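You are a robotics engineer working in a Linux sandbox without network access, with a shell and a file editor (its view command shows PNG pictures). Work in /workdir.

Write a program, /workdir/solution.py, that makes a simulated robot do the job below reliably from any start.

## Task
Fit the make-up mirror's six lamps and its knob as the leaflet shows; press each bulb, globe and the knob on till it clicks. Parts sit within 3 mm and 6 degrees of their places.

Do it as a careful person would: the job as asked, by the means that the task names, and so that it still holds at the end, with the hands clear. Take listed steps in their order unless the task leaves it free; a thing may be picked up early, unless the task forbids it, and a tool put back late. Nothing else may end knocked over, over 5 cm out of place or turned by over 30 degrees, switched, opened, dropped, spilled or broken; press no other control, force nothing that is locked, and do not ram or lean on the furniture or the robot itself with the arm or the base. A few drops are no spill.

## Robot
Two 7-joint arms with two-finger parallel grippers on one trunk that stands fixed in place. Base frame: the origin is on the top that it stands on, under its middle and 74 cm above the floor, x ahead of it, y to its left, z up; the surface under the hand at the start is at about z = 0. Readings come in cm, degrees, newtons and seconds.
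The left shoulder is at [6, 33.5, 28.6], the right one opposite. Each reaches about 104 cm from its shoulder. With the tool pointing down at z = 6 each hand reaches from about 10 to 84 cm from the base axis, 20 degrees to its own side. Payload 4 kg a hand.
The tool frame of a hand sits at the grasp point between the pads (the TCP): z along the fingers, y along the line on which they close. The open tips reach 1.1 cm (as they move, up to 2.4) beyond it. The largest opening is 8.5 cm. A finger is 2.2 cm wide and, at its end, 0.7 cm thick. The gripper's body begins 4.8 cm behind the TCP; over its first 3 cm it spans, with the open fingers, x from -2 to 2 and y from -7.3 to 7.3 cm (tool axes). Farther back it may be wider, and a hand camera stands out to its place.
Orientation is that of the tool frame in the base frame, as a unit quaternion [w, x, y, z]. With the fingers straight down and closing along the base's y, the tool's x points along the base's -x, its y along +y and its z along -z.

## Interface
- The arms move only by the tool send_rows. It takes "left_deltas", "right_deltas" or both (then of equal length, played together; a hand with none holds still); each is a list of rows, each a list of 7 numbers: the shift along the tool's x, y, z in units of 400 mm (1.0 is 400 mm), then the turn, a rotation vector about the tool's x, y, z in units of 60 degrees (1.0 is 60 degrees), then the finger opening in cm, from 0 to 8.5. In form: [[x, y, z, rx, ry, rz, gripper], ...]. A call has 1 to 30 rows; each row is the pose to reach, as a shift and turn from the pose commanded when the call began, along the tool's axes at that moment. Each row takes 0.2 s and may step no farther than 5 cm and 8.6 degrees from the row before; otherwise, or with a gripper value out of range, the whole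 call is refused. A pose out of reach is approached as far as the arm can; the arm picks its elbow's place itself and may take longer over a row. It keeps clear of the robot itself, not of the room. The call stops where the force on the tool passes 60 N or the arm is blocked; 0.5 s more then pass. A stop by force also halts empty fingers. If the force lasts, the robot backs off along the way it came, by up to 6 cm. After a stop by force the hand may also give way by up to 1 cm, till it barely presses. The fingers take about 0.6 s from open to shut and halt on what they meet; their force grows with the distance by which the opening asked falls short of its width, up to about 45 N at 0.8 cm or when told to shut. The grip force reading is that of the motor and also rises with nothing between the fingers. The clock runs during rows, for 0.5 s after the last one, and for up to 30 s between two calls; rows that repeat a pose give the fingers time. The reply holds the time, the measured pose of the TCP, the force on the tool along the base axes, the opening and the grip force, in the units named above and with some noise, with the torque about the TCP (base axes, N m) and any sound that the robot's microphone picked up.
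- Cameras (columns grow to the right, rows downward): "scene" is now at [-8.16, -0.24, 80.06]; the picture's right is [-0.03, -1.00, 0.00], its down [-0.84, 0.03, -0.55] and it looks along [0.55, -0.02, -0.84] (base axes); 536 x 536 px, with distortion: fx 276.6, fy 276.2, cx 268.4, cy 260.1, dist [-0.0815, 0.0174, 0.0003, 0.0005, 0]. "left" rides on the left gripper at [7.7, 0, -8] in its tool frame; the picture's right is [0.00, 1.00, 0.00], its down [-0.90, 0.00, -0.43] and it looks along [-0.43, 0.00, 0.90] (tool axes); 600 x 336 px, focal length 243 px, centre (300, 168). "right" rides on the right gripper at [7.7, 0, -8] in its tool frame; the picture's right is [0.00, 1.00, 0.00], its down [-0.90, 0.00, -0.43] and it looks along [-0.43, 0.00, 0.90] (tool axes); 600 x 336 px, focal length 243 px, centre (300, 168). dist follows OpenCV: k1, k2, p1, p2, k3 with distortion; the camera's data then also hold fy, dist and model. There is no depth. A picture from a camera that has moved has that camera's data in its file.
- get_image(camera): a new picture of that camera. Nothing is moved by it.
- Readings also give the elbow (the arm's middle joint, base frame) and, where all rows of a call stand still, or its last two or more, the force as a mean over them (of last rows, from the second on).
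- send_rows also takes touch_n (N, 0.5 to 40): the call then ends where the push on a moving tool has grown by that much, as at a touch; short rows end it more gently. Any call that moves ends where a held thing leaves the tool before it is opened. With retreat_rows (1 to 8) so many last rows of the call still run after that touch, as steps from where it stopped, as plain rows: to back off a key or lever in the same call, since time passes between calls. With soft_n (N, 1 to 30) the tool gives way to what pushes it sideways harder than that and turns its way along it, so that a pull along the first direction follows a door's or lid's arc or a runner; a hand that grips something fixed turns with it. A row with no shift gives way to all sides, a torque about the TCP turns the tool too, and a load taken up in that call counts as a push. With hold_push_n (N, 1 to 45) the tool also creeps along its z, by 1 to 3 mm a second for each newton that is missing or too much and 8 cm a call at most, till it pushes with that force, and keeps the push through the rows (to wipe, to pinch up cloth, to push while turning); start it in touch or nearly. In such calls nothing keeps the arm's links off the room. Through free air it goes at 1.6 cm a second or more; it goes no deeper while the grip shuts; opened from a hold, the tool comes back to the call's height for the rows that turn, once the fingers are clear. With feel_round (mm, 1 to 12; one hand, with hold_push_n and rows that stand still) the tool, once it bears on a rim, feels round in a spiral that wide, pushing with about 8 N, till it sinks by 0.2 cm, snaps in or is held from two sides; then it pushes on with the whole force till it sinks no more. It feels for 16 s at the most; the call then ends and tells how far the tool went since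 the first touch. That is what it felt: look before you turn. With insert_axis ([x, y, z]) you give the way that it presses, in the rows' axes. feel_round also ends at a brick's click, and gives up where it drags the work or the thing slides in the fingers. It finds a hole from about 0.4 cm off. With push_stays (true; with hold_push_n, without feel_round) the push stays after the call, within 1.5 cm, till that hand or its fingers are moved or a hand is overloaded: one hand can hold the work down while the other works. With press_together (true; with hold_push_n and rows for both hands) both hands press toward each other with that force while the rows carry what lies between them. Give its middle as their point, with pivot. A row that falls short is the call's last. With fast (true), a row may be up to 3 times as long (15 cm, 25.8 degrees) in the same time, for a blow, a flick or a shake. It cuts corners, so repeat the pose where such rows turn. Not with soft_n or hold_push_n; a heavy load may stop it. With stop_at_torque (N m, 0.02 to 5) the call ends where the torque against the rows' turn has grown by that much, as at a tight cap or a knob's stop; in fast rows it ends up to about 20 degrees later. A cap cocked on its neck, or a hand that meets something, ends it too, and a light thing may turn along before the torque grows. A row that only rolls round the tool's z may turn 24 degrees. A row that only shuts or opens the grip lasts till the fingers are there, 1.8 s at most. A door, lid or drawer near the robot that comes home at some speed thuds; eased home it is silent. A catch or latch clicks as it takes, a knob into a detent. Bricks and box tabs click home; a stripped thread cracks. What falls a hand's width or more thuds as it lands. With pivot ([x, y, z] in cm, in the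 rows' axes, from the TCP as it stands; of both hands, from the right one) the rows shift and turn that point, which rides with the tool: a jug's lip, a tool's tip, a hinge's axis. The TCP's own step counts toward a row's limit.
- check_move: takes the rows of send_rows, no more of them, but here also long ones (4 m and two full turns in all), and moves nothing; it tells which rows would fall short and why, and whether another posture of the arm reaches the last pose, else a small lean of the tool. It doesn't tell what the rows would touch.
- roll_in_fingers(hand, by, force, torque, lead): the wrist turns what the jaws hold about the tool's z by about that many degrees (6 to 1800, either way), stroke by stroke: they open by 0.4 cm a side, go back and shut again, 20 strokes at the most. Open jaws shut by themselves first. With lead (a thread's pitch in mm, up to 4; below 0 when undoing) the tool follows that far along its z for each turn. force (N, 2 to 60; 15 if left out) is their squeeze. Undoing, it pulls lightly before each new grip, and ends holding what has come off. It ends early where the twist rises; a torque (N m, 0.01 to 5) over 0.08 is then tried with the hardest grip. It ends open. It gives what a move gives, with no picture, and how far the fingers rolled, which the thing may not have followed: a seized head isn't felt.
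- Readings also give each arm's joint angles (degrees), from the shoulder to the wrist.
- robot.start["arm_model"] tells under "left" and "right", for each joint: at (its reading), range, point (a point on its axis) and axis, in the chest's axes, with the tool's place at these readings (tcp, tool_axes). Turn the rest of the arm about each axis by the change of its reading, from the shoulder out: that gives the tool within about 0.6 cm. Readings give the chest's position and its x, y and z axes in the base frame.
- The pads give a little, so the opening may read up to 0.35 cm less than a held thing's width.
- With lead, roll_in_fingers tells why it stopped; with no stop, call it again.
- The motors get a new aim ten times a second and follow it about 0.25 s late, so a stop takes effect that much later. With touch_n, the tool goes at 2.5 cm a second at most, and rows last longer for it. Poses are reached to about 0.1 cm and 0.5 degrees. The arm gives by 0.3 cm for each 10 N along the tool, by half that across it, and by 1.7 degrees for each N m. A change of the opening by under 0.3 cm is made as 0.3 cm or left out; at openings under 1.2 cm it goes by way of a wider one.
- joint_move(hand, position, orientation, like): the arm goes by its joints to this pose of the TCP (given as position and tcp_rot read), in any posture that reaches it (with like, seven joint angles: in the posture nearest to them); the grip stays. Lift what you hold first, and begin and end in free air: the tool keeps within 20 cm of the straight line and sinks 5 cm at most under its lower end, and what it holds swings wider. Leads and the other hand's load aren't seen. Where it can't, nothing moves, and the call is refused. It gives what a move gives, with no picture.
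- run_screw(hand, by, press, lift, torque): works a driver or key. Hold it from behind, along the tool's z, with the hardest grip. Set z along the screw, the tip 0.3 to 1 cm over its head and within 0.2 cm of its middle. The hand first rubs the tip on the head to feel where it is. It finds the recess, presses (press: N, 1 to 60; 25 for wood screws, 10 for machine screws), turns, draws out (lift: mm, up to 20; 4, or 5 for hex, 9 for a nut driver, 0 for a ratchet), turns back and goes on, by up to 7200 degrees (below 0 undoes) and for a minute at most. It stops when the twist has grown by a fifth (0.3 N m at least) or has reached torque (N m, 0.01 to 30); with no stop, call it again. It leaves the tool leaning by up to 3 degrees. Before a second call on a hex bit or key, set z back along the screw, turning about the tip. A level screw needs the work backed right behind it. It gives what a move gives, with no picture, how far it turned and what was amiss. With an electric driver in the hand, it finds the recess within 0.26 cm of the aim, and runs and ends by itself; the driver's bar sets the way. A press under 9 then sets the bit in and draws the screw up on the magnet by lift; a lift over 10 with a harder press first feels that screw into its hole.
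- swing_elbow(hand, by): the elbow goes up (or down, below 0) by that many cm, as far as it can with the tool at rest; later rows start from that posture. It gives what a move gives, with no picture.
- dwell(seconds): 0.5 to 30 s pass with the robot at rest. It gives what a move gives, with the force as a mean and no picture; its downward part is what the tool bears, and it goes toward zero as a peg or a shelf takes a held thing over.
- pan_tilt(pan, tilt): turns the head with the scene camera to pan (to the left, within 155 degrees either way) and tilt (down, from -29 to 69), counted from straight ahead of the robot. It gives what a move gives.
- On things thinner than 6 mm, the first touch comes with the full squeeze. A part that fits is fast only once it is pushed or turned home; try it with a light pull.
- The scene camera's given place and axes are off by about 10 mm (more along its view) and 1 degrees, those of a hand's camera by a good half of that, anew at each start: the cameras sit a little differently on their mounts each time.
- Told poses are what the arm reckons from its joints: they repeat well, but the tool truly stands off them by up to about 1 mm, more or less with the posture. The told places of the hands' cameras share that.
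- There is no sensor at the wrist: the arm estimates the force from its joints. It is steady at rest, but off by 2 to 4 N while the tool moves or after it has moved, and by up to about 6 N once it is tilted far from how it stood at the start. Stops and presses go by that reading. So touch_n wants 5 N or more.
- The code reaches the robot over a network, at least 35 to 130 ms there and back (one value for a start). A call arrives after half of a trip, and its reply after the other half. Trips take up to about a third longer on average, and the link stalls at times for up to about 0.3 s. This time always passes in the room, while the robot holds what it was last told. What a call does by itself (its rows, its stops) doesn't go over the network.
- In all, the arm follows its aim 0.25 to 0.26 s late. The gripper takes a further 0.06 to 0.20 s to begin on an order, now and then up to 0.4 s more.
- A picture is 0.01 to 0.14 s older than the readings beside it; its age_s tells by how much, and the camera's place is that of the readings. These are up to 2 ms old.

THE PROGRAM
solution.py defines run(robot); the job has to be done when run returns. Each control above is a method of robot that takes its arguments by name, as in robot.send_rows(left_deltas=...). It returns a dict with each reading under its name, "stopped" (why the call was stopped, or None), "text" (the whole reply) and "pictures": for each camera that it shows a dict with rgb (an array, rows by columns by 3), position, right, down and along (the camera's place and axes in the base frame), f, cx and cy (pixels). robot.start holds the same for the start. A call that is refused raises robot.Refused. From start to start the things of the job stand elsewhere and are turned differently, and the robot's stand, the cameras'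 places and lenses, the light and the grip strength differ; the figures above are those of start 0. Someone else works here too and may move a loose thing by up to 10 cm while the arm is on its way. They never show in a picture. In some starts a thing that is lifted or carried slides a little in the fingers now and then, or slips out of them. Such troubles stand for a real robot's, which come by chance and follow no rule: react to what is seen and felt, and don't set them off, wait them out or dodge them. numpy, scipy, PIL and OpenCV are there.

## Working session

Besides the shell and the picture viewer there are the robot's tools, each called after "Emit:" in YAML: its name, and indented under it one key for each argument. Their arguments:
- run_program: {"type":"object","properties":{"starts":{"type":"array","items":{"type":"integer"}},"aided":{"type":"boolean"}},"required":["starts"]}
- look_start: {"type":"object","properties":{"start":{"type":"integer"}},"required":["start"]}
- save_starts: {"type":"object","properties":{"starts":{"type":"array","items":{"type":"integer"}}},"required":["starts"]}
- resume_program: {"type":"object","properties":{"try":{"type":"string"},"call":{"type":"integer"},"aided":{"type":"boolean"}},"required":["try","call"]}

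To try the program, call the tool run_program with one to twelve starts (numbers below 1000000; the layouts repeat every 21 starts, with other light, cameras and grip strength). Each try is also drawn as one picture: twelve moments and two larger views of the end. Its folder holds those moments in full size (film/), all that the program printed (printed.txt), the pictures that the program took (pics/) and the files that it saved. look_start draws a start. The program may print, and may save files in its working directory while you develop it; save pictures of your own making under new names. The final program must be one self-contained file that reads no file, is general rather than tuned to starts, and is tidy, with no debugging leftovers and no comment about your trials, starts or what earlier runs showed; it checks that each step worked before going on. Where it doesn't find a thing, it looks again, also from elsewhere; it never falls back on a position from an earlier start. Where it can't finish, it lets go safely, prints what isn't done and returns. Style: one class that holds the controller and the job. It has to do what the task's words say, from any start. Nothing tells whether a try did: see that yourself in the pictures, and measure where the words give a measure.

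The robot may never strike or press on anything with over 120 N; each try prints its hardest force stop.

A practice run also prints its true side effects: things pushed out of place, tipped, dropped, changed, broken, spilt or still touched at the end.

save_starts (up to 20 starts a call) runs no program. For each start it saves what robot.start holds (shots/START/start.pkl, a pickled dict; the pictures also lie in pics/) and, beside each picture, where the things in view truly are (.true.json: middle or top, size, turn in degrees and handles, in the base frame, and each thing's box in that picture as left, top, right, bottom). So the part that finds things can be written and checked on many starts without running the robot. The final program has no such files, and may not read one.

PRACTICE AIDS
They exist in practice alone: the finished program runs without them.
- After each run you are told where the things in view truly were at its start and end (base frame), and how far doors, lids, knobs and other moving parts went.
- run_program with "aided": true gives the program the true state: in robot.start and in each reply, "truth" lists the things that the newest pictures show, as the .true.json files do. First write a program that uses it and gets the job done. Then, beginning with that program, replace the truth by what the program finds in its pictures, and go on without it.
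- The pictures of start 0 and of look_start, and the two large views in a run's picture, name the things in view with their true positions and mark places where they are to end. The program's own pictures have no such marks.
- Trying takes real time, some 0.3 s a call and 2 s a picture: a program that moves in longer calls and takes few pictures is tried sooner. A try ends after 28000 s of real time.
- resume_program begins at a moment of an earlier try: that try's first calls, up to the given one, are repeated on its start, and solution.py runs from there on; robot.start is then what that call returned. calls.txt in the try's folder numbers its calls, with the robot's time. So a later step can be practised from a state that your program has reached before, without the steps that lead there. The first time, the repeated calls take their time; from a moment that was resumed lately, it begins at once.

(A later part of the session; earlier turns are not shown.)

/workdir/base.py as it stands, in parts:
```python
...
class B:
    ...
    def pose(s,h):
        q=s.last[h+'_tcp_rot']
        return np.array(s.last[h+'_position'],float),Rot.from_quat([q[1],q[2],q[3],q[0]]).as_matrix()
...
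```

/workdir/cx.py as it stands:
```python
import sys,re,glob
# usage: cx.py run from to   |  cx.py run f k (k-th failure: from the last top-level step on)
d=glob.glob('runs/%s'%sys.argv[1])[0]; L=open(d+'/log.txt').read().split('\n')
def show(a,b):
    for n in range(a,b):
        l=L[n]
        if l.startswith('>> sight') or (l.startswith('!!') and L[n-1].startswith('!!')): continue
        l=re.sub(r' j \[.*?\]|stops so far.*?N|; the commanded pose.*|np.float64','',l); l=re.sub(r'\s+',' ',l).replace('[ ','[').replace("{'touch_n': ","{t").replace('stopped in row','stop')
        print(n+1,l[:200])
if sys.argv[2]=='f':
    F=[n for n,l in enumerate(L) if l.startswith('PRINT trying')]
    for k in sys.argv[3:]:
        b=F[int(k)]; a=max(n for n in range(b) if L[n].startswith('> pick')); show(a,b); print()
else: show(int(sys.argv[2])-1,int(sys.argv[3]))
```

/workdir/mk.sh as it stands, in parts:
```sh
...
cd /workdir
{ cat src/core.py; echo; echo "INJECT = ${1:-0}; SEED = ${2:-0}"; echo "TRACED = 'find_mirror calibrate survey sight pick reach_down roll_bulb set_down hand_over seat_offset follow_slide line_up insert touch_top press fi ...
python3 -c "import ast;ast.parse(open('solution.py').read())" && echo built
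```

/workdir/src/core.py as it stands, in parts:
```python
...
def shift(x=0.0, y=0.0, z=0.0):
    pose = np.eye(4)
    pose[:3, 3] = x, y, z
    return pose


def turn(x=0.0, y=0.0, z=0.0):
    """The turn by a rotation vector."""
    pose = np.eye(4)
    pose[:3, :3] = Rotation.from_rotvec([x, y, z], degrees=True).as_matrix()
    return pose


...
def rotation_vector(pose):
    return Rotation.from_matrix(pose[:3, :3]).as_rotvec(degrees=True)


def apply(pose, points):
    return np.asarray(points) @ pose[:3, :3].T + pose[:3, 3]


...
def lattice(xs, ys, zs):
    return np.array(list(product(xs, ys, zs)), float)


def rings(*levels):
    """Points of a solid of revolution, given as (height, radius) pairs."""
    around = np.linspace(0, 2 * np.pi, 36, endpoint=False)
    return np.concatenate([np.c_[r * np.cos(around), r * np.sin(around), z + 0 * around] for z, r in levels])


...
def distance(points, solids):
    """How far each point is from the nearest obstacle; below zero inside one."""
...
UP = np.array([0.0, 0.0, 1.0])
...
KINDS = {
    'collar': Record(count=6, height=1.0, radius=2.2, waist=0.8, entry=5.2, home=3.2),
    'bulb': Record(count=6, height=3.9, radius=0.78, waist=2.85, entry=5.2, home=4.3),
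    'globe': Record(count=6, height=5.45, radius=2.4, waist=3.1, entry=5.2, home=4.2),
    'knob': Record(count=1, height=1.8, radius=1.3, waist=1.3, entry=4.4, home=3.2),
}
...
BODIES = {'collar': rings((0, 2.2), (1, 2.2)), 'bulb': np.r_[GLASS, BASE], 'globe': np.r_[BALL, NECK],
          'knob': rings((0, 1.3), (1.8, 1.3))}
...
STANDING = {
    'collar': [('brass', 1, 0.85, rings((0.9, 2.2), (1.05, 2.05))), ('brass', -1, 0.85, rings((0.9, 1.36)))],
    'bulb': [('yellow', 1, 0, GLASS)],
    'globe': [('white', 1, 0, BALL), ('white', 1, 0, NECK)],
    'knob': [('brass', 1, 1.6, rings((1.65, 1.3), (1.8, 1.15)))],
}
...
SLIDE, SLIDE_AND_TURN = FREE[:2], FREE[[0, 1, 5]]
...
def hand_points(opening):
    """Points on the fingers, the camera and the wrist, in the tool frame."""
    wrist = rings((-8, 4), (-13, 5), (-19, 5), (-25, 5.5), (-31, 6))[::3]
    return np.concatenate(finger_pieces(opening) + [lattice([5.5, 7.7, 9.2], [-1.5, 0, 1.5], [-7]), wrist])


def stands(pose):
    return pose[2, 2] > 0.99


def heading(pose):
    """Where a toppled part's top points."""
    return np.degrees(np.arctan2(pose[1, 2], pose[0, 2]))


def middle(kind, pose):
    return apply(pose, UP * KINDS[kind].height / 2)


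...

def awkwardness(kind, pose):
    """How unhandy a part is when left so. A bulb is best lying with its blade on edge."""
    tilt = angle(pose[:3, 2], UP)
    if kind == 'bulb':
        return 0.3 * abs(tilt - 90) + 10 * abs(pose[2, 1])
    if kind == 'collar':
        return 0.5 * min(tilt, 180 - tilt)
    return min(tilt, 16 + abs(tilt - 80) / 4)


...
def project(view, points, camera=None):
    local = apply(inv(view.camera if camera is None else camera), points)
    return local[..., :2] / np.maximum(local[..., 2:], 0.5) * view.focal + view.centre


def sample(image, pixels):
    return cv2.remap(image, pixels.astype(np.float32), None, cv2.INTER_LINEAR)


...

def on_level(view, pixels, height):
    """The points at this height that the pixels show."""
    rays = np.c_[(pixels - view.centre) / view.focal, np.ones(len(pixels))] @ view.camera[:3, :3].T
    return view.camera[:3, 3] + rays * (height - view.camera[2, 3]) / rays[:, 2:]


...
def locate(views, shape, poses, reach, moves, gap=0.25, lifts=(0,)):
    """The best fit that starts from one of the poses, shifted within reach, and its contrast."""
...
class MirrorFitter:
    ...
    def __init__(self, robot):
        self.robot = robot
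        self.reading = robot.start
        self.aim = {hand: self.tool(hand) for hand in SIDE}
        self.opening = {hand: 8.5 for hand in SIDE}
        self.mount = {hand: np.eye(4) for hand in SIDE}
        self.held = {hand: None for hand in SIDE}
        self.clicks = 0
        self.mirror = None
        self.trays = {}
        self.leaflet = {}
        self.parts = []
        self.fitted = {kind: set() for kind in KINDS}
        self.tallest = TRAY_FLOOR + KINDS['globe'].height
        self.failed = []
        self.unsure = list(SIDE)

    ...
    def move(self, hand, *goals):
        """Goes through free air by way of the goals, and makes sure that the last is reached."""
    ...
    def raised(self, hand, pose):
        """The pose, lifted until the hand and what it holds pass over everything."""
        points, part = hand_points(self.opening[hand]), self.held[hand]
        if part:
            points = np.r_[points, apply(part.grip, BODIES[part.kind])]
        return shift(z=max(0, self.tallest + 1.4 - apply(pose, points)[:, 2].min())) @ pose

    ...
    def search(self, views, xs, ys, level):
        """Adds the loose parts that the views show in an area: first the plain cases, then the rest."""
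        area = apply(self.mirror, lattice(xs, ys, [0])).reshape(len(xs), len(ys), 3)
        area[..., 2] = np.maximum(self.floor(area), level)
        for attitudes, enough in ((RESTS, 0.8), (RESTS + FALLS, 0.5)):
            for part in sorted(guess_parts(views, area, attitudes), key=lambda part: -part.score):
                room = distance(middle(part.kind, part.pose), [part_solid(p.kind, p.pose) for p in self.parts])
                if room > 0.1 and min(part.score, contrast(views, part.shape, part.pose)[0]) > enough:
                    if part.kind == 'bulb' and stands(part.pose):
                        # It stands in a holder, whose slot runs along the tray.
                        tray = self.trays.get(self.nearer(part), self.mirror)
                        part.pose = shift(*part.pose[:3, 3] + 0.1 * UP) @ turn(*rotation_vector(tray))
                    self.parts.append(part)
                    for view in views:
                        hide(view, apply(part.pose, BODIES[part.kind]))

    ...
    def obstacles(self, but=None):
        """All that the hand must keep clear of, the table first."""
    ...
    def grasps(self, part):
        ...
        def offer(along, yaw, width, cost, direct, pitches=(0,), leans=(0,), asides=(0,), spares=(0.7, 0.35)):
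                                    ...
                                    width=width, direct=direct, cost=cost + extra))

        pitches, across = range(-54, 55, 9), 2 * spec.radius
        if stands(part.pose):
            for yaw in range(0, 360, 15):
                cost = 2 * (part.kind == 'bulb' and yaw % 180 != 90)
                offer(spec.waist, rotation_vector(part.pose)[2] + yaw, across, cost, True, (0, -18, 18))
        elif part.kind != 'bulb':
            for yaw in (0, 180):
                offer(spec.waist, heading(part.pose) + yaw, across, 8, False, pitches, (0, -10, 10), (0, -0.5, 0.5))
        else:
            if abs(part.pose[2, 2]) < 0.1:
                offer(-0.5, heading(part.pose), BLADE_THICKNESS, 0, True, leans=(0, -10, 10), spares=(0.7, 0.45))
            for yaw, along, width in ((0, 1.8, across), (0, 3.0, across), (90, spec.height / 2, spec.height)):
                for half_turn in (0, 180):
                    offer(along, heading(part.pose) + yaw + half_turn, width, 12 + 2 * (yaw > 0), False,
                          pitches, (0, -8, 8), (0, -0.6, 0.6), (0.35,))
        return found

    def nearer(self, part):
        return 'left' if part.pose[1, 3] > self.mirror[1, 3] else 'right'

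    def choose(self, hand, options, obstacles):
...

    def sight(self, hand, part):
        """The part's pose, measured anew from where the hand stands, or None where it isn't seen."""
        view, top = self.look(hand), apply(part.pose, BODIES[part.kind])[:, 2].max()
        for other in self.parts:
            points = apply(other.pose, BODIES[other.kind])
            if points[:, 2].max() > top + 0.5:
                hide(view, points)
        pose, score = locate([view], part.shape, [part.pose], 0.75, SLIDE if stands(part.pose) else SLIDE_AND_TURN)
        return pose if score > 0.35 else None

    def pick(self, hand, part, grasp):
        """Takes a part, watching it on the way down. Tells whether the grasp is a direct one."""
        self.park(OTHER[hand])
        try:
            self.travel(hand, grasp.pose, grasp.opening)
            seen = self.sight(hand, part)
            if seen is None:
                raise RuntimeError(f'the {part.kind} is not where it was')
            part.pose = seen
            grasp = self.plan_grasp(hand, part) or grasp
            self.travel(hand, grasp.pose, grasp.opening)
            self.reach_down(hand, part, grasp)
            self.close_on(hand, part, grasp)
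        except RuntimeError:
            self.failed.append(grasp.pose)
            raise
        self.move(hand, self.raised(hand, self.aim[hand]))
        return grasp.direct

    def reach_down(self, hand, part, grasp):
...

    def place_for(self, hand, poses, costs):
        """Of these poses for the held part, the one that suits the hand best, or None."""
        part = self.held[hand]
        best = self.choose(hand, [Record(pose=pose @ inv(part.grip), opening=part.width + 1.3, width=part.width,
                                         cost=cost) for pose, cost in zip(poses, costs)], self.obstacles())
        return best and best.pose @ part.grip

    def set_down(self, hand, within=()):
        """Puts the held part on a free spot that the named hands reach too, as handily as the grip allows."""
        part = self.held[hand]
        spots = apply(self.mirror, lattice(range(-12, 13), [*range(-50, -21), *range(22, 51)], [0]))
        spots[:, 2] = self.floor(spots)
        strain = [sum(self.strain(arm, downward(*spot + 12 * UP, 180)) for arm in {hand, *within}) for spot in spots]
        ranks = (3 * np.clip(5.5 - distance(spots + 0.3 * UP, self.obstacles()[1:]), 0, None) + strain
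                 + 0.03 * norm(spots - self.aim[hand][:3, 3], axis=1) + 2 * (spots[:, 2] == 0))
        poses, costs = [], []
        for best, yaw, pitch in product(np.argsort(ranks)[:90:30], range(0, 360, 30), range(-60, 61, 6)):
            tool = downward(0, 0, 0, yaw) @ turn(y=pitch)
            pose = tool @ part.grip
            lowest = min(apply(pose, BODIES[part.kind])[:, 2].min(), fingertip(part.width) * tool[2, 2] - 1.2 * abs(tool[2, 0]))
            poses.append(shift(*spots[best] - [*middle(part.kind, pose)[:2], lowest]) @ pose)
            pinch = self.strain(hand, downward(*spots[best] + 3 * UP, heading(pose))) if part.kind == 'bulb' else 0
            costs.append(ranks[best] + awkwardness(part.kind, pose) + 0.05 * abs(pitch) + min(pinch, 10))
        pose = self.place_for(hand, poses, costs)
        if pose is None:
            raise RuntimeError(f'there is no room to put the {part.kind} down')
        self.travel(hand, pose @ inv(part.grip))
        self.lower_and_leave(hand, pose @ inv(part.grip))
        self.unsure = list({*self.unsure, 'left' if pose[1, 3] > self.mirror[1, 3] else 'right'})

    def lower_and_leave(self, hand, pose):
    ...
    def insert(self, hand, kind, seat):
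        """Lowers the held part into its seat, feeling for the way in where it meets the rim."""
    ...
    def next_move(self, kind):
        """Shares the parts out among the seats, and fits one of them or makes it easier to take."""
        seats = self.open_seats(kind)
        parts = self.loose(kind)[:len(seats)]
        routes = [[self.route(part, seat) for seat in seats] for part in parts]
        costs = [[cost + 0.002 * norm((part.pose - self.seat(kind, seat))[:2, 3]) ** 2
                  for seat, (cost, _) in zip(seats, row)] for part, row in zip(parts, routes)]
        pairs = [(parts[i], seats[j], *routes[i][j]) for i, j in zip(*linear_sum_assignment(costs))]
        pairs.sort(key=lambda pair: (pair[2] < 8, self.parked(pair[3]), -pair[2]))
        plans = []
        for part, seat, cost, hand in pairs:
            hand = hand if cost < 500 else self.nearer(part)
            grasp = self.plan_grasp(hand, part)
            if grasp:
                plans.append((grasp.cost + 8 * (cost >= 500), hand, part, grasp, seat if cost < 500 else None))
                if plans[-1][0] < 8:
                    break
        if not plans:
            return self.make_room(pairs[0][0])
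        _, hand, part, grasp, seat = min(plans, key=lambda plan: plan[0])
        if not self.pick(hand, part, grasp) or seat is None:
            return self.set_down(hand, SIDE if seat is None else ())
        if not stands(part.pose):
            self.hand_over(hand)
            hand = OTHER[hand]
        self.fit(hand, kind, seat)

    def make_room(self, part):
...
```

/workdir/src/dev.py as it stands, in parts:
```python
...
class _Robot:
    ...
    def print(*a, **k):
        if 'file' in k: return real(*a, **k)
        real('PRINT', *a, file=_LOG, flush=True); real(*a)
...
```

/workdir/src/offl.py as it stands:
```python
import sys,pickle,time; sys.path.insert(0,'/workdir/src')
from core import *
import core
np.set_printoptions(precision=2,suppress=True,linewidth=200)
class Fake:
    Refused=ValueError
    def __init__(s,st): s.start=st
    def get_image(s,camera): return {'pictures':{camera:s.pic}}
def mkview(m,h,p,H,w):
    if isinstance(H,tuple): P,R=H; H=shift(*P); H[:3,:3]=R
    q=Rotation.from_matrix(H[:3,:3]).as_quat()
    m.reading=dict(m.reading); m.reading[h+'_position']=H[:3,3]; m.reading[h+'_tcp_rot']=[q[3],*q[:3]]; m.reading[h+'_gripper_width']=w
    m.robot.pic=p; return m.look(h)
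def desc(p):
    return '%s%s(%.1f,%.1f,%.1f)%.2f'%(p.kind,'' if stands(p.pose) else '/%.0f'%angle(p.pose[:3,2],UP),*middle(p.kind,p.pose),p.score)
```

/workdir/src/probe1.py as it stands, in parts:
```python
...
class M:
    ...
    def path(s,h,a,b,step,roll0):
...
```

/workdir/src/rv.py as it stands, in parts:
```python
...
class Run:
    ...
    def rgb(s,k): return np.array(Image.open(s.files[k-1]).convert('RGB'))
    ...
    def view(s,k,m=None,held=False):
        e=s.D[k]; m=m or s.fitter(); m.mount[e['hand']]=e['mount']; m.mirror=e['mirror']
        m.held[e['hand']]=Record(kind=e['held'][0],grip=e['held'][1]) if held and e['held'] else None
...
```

View /workdir/v/s.png

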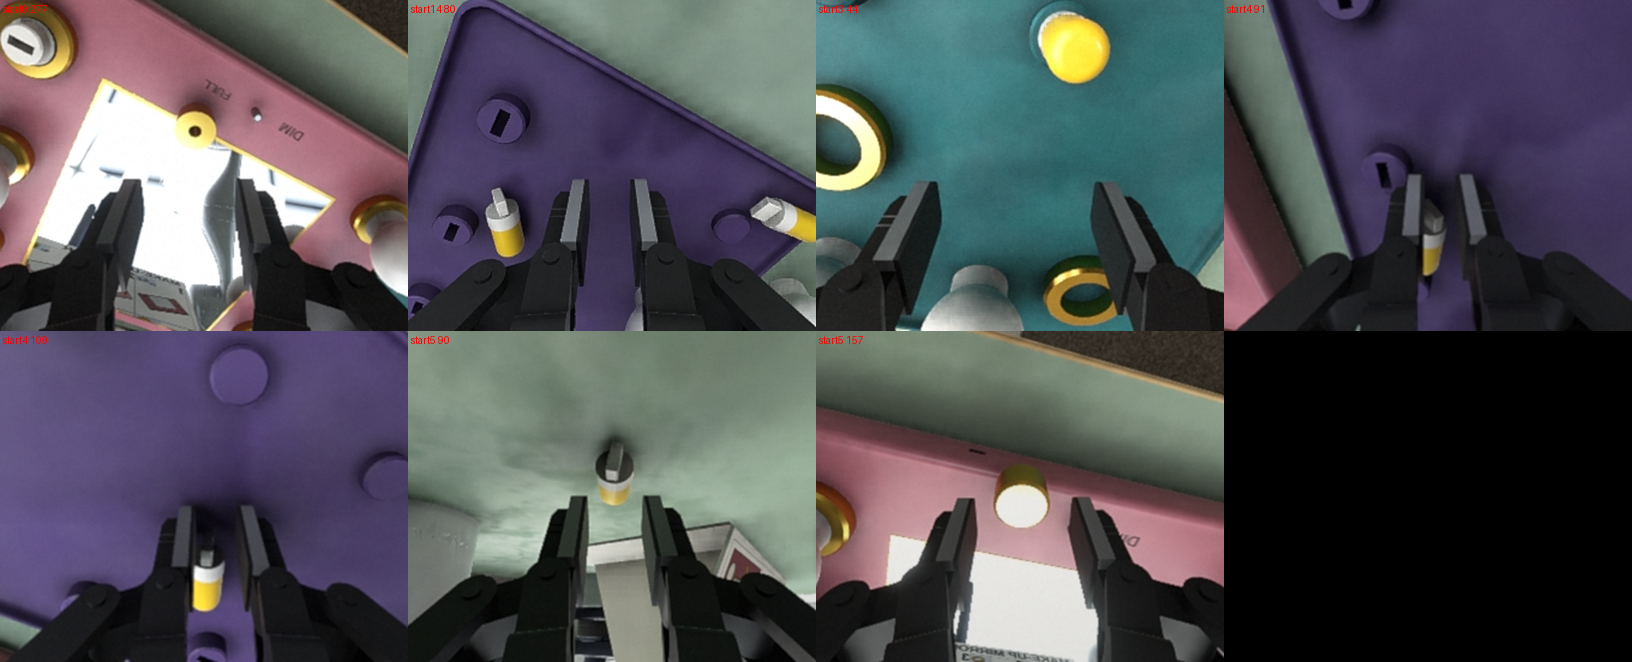

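```bash
cd /workdir && cat > /tmp/u10.py <<'E'
import sys,re; sys.path.insert(0,'/workdir/src')
from rv import *
def sc(run,k,kind,c,hd=None):
    r=Run(run); v=r.view(k)
    if hd is None: p=shift(*c)@shift(z=-KINDS[kind].height/2); sh=STANDING[kind]; mv=SLIDE
    else: p=shift(*c)@turn(z=hd)@turn(y=90)@shift(z=-1.95); sh=TOPPLED[kind]; mv=SLIDE_AND_TURN
    q,s=locate([v],sh,[p],.75,mv); px=project(v,apply(q,UP*KINDS[kind].height)).round().astype(int)
    print(run,k,kind,'%.2f'%s,v.rgb[px[1],px[0]],np.percentile(v.rgb.max(2),[99,99.9]))
sc('019_start5',157,'knob',(60.5,2.5,4.1)); sc('019_start5',156,'knob',(60.5,2.5,4.1))
sc('019_start0',277,'knob',(55.9,-2.9,4.1))
e=Run('019_start5').D[90]; print(e['tool'][:3,2])
sc('019_start5',90,'bulb',(22.3,32.6,.8),-115); sc('019_start5',89,'bulb',(22.3,32.6,.8),-115)
print('real moves')
for hd in (0,90,180,270): sc('019_start14',80,'bulb',(38.8,26.3,1.3),hd)
sc('019_start3',44,'collar',(51.6,-37.4,1.0)); sc('018_start22',100,'bulb',(43.3,26.1,1.3),-90); sc('018_start2',57,'bulb',(55.1,20.5,1.3),94); sc('018_start20',79,'bulb',(39.3,32.1,1.3),58); sc('018_start14',142,'globe',(57.8,34.1,3.2))
E
python3 /tmp/u10.py; python3 cx.py 019_start4 f 2 | grep -v "pic \|> sight" | cut -c1-150
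```

```text
019_start5 157 knob 0.25 [234 233 230] [232. 236.]
019_start5 156 knob 0.36 [230 228 138] [227. 232.]
019_start0 277 knob 0.26 [88 56 35] [255. 255.]
[-0.31 -0.5  -0.81]
019_start5 90 bulb 0.35 [200 183 125] [202. 223.]
019_start5 89 bulb 0.55 [234 214 115] [226. 236.]
real moves
019_start14 80 bulb 0.00 [60 52 82] [204. 223.]
019_start14 80 bulb 0.00 [122 127 131] [204. 223.]
019_start14 80 bulb 0.00 [53 46 71] [204. 223.]
019_start14 80 bulb 0.00 [105 109 116] [204. 223.]
019_start3 44 collar 0.00 [ 49 102 107] [255. 255.]
018_start22 100 bulb 0.00 [ 98  80 124] [255. 255.]
018_start2 57 bulb 0.00 [ 80  69 116] [255. 255.]
018_start20 79 bulb 0.00 [77 62 99] [218. 255.]
018_start14 142 globe -0.01 [ 74  64 101] [220. 255.]
633 > pick left bulb/90(47.5,31.4,1.3)0.85 grasp([45.14 32.3 3.26] open 1.4 tilt 10 cost 11.7)
634  #380 600.2 l [42.29 28.59 17.55] n20 err [-0.06 0.04 -0.02] [0.1 -0.1 -0.2] F [1 0 1] w 1.4 
635  #381 603.8 l [45.11 32.31 12.15] n15 err [-0.03 0.01 -0.07] [0.1 0.2 0. ] F [3 0 -1] w 1.4 
638  = moved [-0. 0.03] turned 0.4 TRUE-est [0.04 0.02 -0. ] tilt 91 yaw -102.0
639  #383 605.4 l [45.14 32.39 12.19] n3 err [0. 0.07 -0.03] [0.2 0.1 -0. ] F [2 1 -1] w 1.4 
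640 >> reach_down left bulb/90(47.5,31.5,1.3)0.85 grasp([45.14 32.32 3.26] open 1.4 tilt 10 cost 10.7)
641  #384 609.7 l [45.14 32.25 5.13] n15 err [0. -0.07 -0.02] [0.2 0.1 -0. ] F [-1 0 -1] w 1.4 {t7} 
644  = moved [0.06 -0.38] turned 4.7 TRUE-est [-0.05 0.24 -0. ] tilt 91 yaw -102.0
645  #386 610.7 l [45.25 31.91 5.25] n1 err [0.09 -0. 0.1 ] [-0.1 0. -0.2] F [-1 0 -1] w 1.4 
646  #387 612.5 l [45.23 32.02 3.41] n6 err [0.07 0.11 0.15] [-0.1 0.1 0.2] F [1 2 2] w 1.36 {t7} 
649  = moved [0.32 -0.45] turned 5.8 TRUE-est [-0.03 0.08 -0. ] tilt 91 yaw -105.0
650 !! reach_down RuntimeError('the bulb has moved')
```

```bash
cd /workdir && python3 - <<'E'
import glob,re,collections,numpy as np
c=collections.defaultdict(list)
for d in sorted(glob.glob('runs/01[89]_start*')):
    L=open(d+'/log.txt').read().split('\n'); k=0
    for n,l in enumerate(L):
        if l.startswith('> pick') or l.startswith('>> pick'): k=0; op=re.search(r'open (\S+) tilt (\S+)',l).groups()
        if '> sight' in l and 'moved' in L[n+2]:
            k+=1; kind=l.split()[3].split('(')[0]
            mv=np.array(re.search(r'moved \[(.*?)\]',L[n+2]).group(1).split(),float)
            m=re.search(r'TRUE-est \[(.*?)\]',L[n+2]); e=np.array(m.group(1).split(),float)[:2] if m else np.array([9,9])
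            if np.abs(e).max()<1: c[kind,k].append((np.hypot(*e),np.hypot(*mv)))
            if k==2 and np.abs(e).max()<1 and np.hypot(*e)>.2: print(d[5:],n,kind,op,L[n+2].strip()[:90])
for k in sorted(c):
    A=np.array(c[k]); print(k,len(A),'err',np.percentile(A[:,0],[50,90,100]).round(2),'moved',np.percentile(A[:,1],[50,90,100]).round(2))
E
```

```text
018_start17 224 collar ('5.8', '0') = moved [ 0.11 -0.04] turned 0.0 TRUE-est [-0.23  0.02  0.  ] tilt 0 yaw 89.0
018_start22 495 bulb/90 ('1.8', '0') = moved [0.33 0.27] turned 5.8 TRUE-est [-0.2   0.04 -0.  ] tilt 91 yaw -149.0
019_start4 317 collar/25 ('5.8', '13') = moved [-0.47 -0.49] turned 8.3 TRUE-est [0.63 0.67 0.18] tilt 15 yaw -51.0
019_start4 641 bulb/90 ('1.4', '10') = moved [ 0.06 -0.38] turned 4.7 TRUE-est [-0.05  0.24 -0.  ] tilt 91 yaw -102.0
019_start6 1018 globe/89 ('6.2', '36') = moved [-0.07 -0.04] turned 1.1 TRUE-est [ 0.12 -0.25 -0.42] tilt 0 yaw 136.0
019_start6 1055 globe/91 ('6.2', '45') = moved [-0.01  0.12] turned 0.1 TRUE-est [ 0.02 -0.22 -0.16] tilt 90 yaw -179.0
('bulb', 1) 62 err [0.07 0.11 0.16] moved [0.08 0.13 0.22]
('bulb', 2) 62 err [0.05 0.09 0.16] moved [0.04 0.07 0.11]
('bulb', 3) 62 err [0.05 0.08 0.11] moved [0.03 0.05 0.08]
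('bulb/90', 1) 74 err [0.08 0.14 0.7 ] moved [0.11 0.25 0.86]
('bulb/90', 2) 71 err [0.06 0.13 0.25] moved [0.08 0.17 0.73]
('bulb/90', 3) 69 err [0.06 0.11 0.19] moved [0.06 0.13 0.55]
('collar', 1) 127 err [0.06 0.12 0.18] moved [0.07 0.15 0.29]
('collar', 2) 126 err [0.07 0.13 0.23] moved [0.04 0.08 0.14]
('collar', 3) 126 err [0.07 0.13 0.71] moved [0.03 0.06 0.77]
('collar/25', 1) 1 err [0.23 0.23 0.23] moved [0.24 0.24 0.24]
('collar/25', 2) 1 err [0.92 0.92 0.92] moved [0.68 0.68 0.68]
('globe', 1) 100 err [0.08 0.14 0.2 ] moved [0.07 0.14 0.35]
('globe', 2) 100 err [0.09 0.12 0.18] moved [0.02 0.06 0.11]
('globe', 3) 100 err [0.07 0.12 0.17] moved [0.03 0.07 0.14]
('globe/89', 1) 1 err [0.28 0.28 0.28] moved [0.09 0.09 0.09]
('globe/89', 2) 1 err [0.28 0.28 0.28] moved [0.08 0.08 0.08]
('globe/89', 3) 1 err [0.33 0.33 0.33] moved [0.05 0.05 0.05]
('globe/91', 1) 1 err [0.1 0.1 0.1] moved [0.16 0.16 0.16]
('globe/91', 2) 1 err [0.22 0.22 0.22] moved [0.12 0.12 0.12]
```

```bash
cd /workdir && python3 - <<'E'
s=open('src/core.py').read()
def rep(a,b):
    global s
    assert s.count(a)==1,(s.count(a),a)
    s=s.replace(a,b)
rep('''    def sight(self, hand, part):
''','''    def sight(self, hand, part, moves=SLIDE):
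''')
rep('''        pose, score = locate([view], part.shape, [part.pose], 0.75, SLIDE if stands(part.pose) else SLIDE_AND_TURN)
        return pose if score > 0.35 else None
''','''        pose, score = locate([view], part.shape, [part.pose], 0.75, moves)
        if score < 0.15:
            return None
        if part.kind == 'knob' and stands(pose) and shows_bore(view, pose):
            self.knob_top = -UP
            raise RuntimeError('the knob is upside down')
        return pose if score > 0.35 else part.pose
''')
rep('''            seen = self.sight(hand, part)
            if seen is None:
                raise RuntimeError(f'the {part.kind} is not where it was')
''','''            seen = self.sight(hand, part, SLIDE if abs(part.pose[2, 2]) > 0.99 else SLIDE_AND_TURN)
            if seen is None:
                raise RuntimeError(f'the {part.kind} is not where it was')
''')
rep('''        self.move(hand, self.raised(hand, self.aim[hand]))
        return grasp.direct
''','''        if not stands(part.pose):
            self.leave_edge(hand)
        self.move(hand, self.raised(hand, self.aim[hand]))
        return grasp.direct
''')
rep('''    def place_for(self, hand, poses, costs):
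''','''    def leave_edge(self, hand):
        """Carries a part away from the table's far edge as low as there is room, so that it can't fall off."""
        part, start = self.held[hand], self.aim[hand]
        inward = self.mirror[0, 3] + 5 - part.pose[0, 3]
        body = apply(start, np.r_[hand_points(part.width), apply(part.grip, BODIES[part.kind])])
        for rise, aside in product((1.2, 1.8, 2.6, 3.5), (0, 3, -3, 7, -7)) if inward < -2 else ():
            way = np.linspace([0, 0, rise], [inward, aside, rise], 20)
            if distance(body + way[:, None], self.obstacles()).min() > 0.55:
                self.move(hand, shift(*way[0]) @ start)
                return self.move(hand, shift(*way[-1]) @ start)

    def place_for(self, hand, poses, costs):
''')
rep("lattice(range(-12, 13), [*range(-50, -21)","lattice(range(-13, 7), [*range(-50, -21)")
rep('''        self.unsure = list({*self.unsure, 'left' if pose[1, 3] > self.mirror[1, 3] else 'right'})
''','''        self.unsure = list({*self.unsure, self.nearer(pose)})
        if part.kind == 'knob':
            self.knob_top = pose[:3, 2]
''')
rep('''    def nearer(self, part):
        return 'left' if part.pose[1, 3] > self.mirror[1, 3] else 'right'
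''','''    def nearer(self, pose):
        return 'left' if pose[1, 3] > self.mirror[1, 3] else 'right'
''')
s=s.replace("self.nearer(part)","self.nearer(part.pose)")
rep('''                        part.pose = shift(*part.pose[:3, 3] + 0.1 * UP) @ turn(*rotation_vector(tray))
''','''                        part.pose = shift(*part.pose[:3, 3] + 0.1 * UP) @ turn(*rotation_vector(tray))
                    if part.kind == 'knob' and part.pose[:3, 2] @ self.knob_top < -0.3:
                        swap_ends(part)
''')
rep('''        self.failed = []
''','''        self.knob_top = UP
        self.failed = []
''')
rep('''def awkwardness(kind, pose):
''','''def swap_ends(part):
    """Takes the part's other end for its top, leaving its looks as they are."""
    swap = shift(z=KINDS[part.kind].height) @ turn(x=180)
    part.pose = part.pose @ swap
    part.shape = [(colour, sign, -wall, apply(swap, points)) for colour, sign, wall, points in part.shape]


def awkwardness(kind, pose):
''')
rep('''def on_level(view, pixels, height):
''','''def shows_bore(view, pose):
    """Whether the upper face of a knob has a dark hole in its middle."""
    face = apply(pose, [rings((KINDS['knob'].height, radius)) for radius in (0.08, 0.16, 0.24, 0.6, 0.75, 0.9)])
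    red = sample(view.rgb[..., 0].astype(np.float32), project(view, face))
    return np.percentile(red[:3], 20) < 0.55 * np.percentile(red[3:], 20)


def on_level(view, pixels, height):
''')
rep('''            for yaw in (0, 180):
                offer(spec.waist, heading(part.pose) + yaw, across, 8, False, pitches, (0, -10, 10), (0, -0.5, 0.5))
''','''            along = 0.9 + 0.4 * part.pose[2, 2] if part.kind == 'knob' else spec.waist
            for yaw in range(0, 360, 45 if part.pose[2, 2] < -0.99 else 180):
                offer(along, heading(part.pose) + yaw, across, 8, False, pitches, (0, -10, 10), (0, -0.5, 0.5))
''')
open('src/core.py','w').write(s)
E
cat > /tmp/u11.py <<'E'
import sys,re; sys.path.insert(0,'/workdir/src')
from rv import *
out={0:[],1:[]}
for d in sorted(glob.glob('runs/01[89]_start*')):
    r=Run(d); L=open(d+'/log.txt').read().split('\n'); first=True; picks=0
    for n,l in enumerate(L):
        if l.startswith('> pick') and 'knob' in l: picks+=1
        if '> sight' in l and 'knob(' in l and picks<6:
            c=np.array(re.search(r'knob\((.*?)\)',l).group(1).split(','),float); k=int(L[n+1].split()[2]); v=r.view(k)
            q,s=locate([v],STANDING['knob'],[shift(*c-0.9*UP)],.75,SLIDE)
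            face = apply(q, [rings((1.8, radius)) for radius in (0.08, 0.16, 0.24, 0.6, 0.75, 0.9)]); red = sample(v.rgb[..., 0].astype(np.float32), project(v, face))
            up=int(picks>1 and d[5:] in('019_start0','019_start7')); out[up].append(round(float(np.percentile(red[:3],20)/np.percentile(red[3:],20)),2))
print(sorted(out[0])[:12],len(out[0])); print(sorted(out[1]))
E
python3 /tmp/u11.py
```

```text
[0.94, 0.98, 0.98, 0.99, 0.99, 0.99, 0.99, 1.0, 1.0, 1.0, 1.0, 1.0] 71
[0.11, 0.16, 0.17, 0.17, 0.19, 0.19, 0.2, 0.2, 0.2, 0.25, 0.27, 0.27, 0.27, 0.28, 0.29, 0.3, 0.3, 0.33, 0.4, 0.4, 0.42, 0.48]
```

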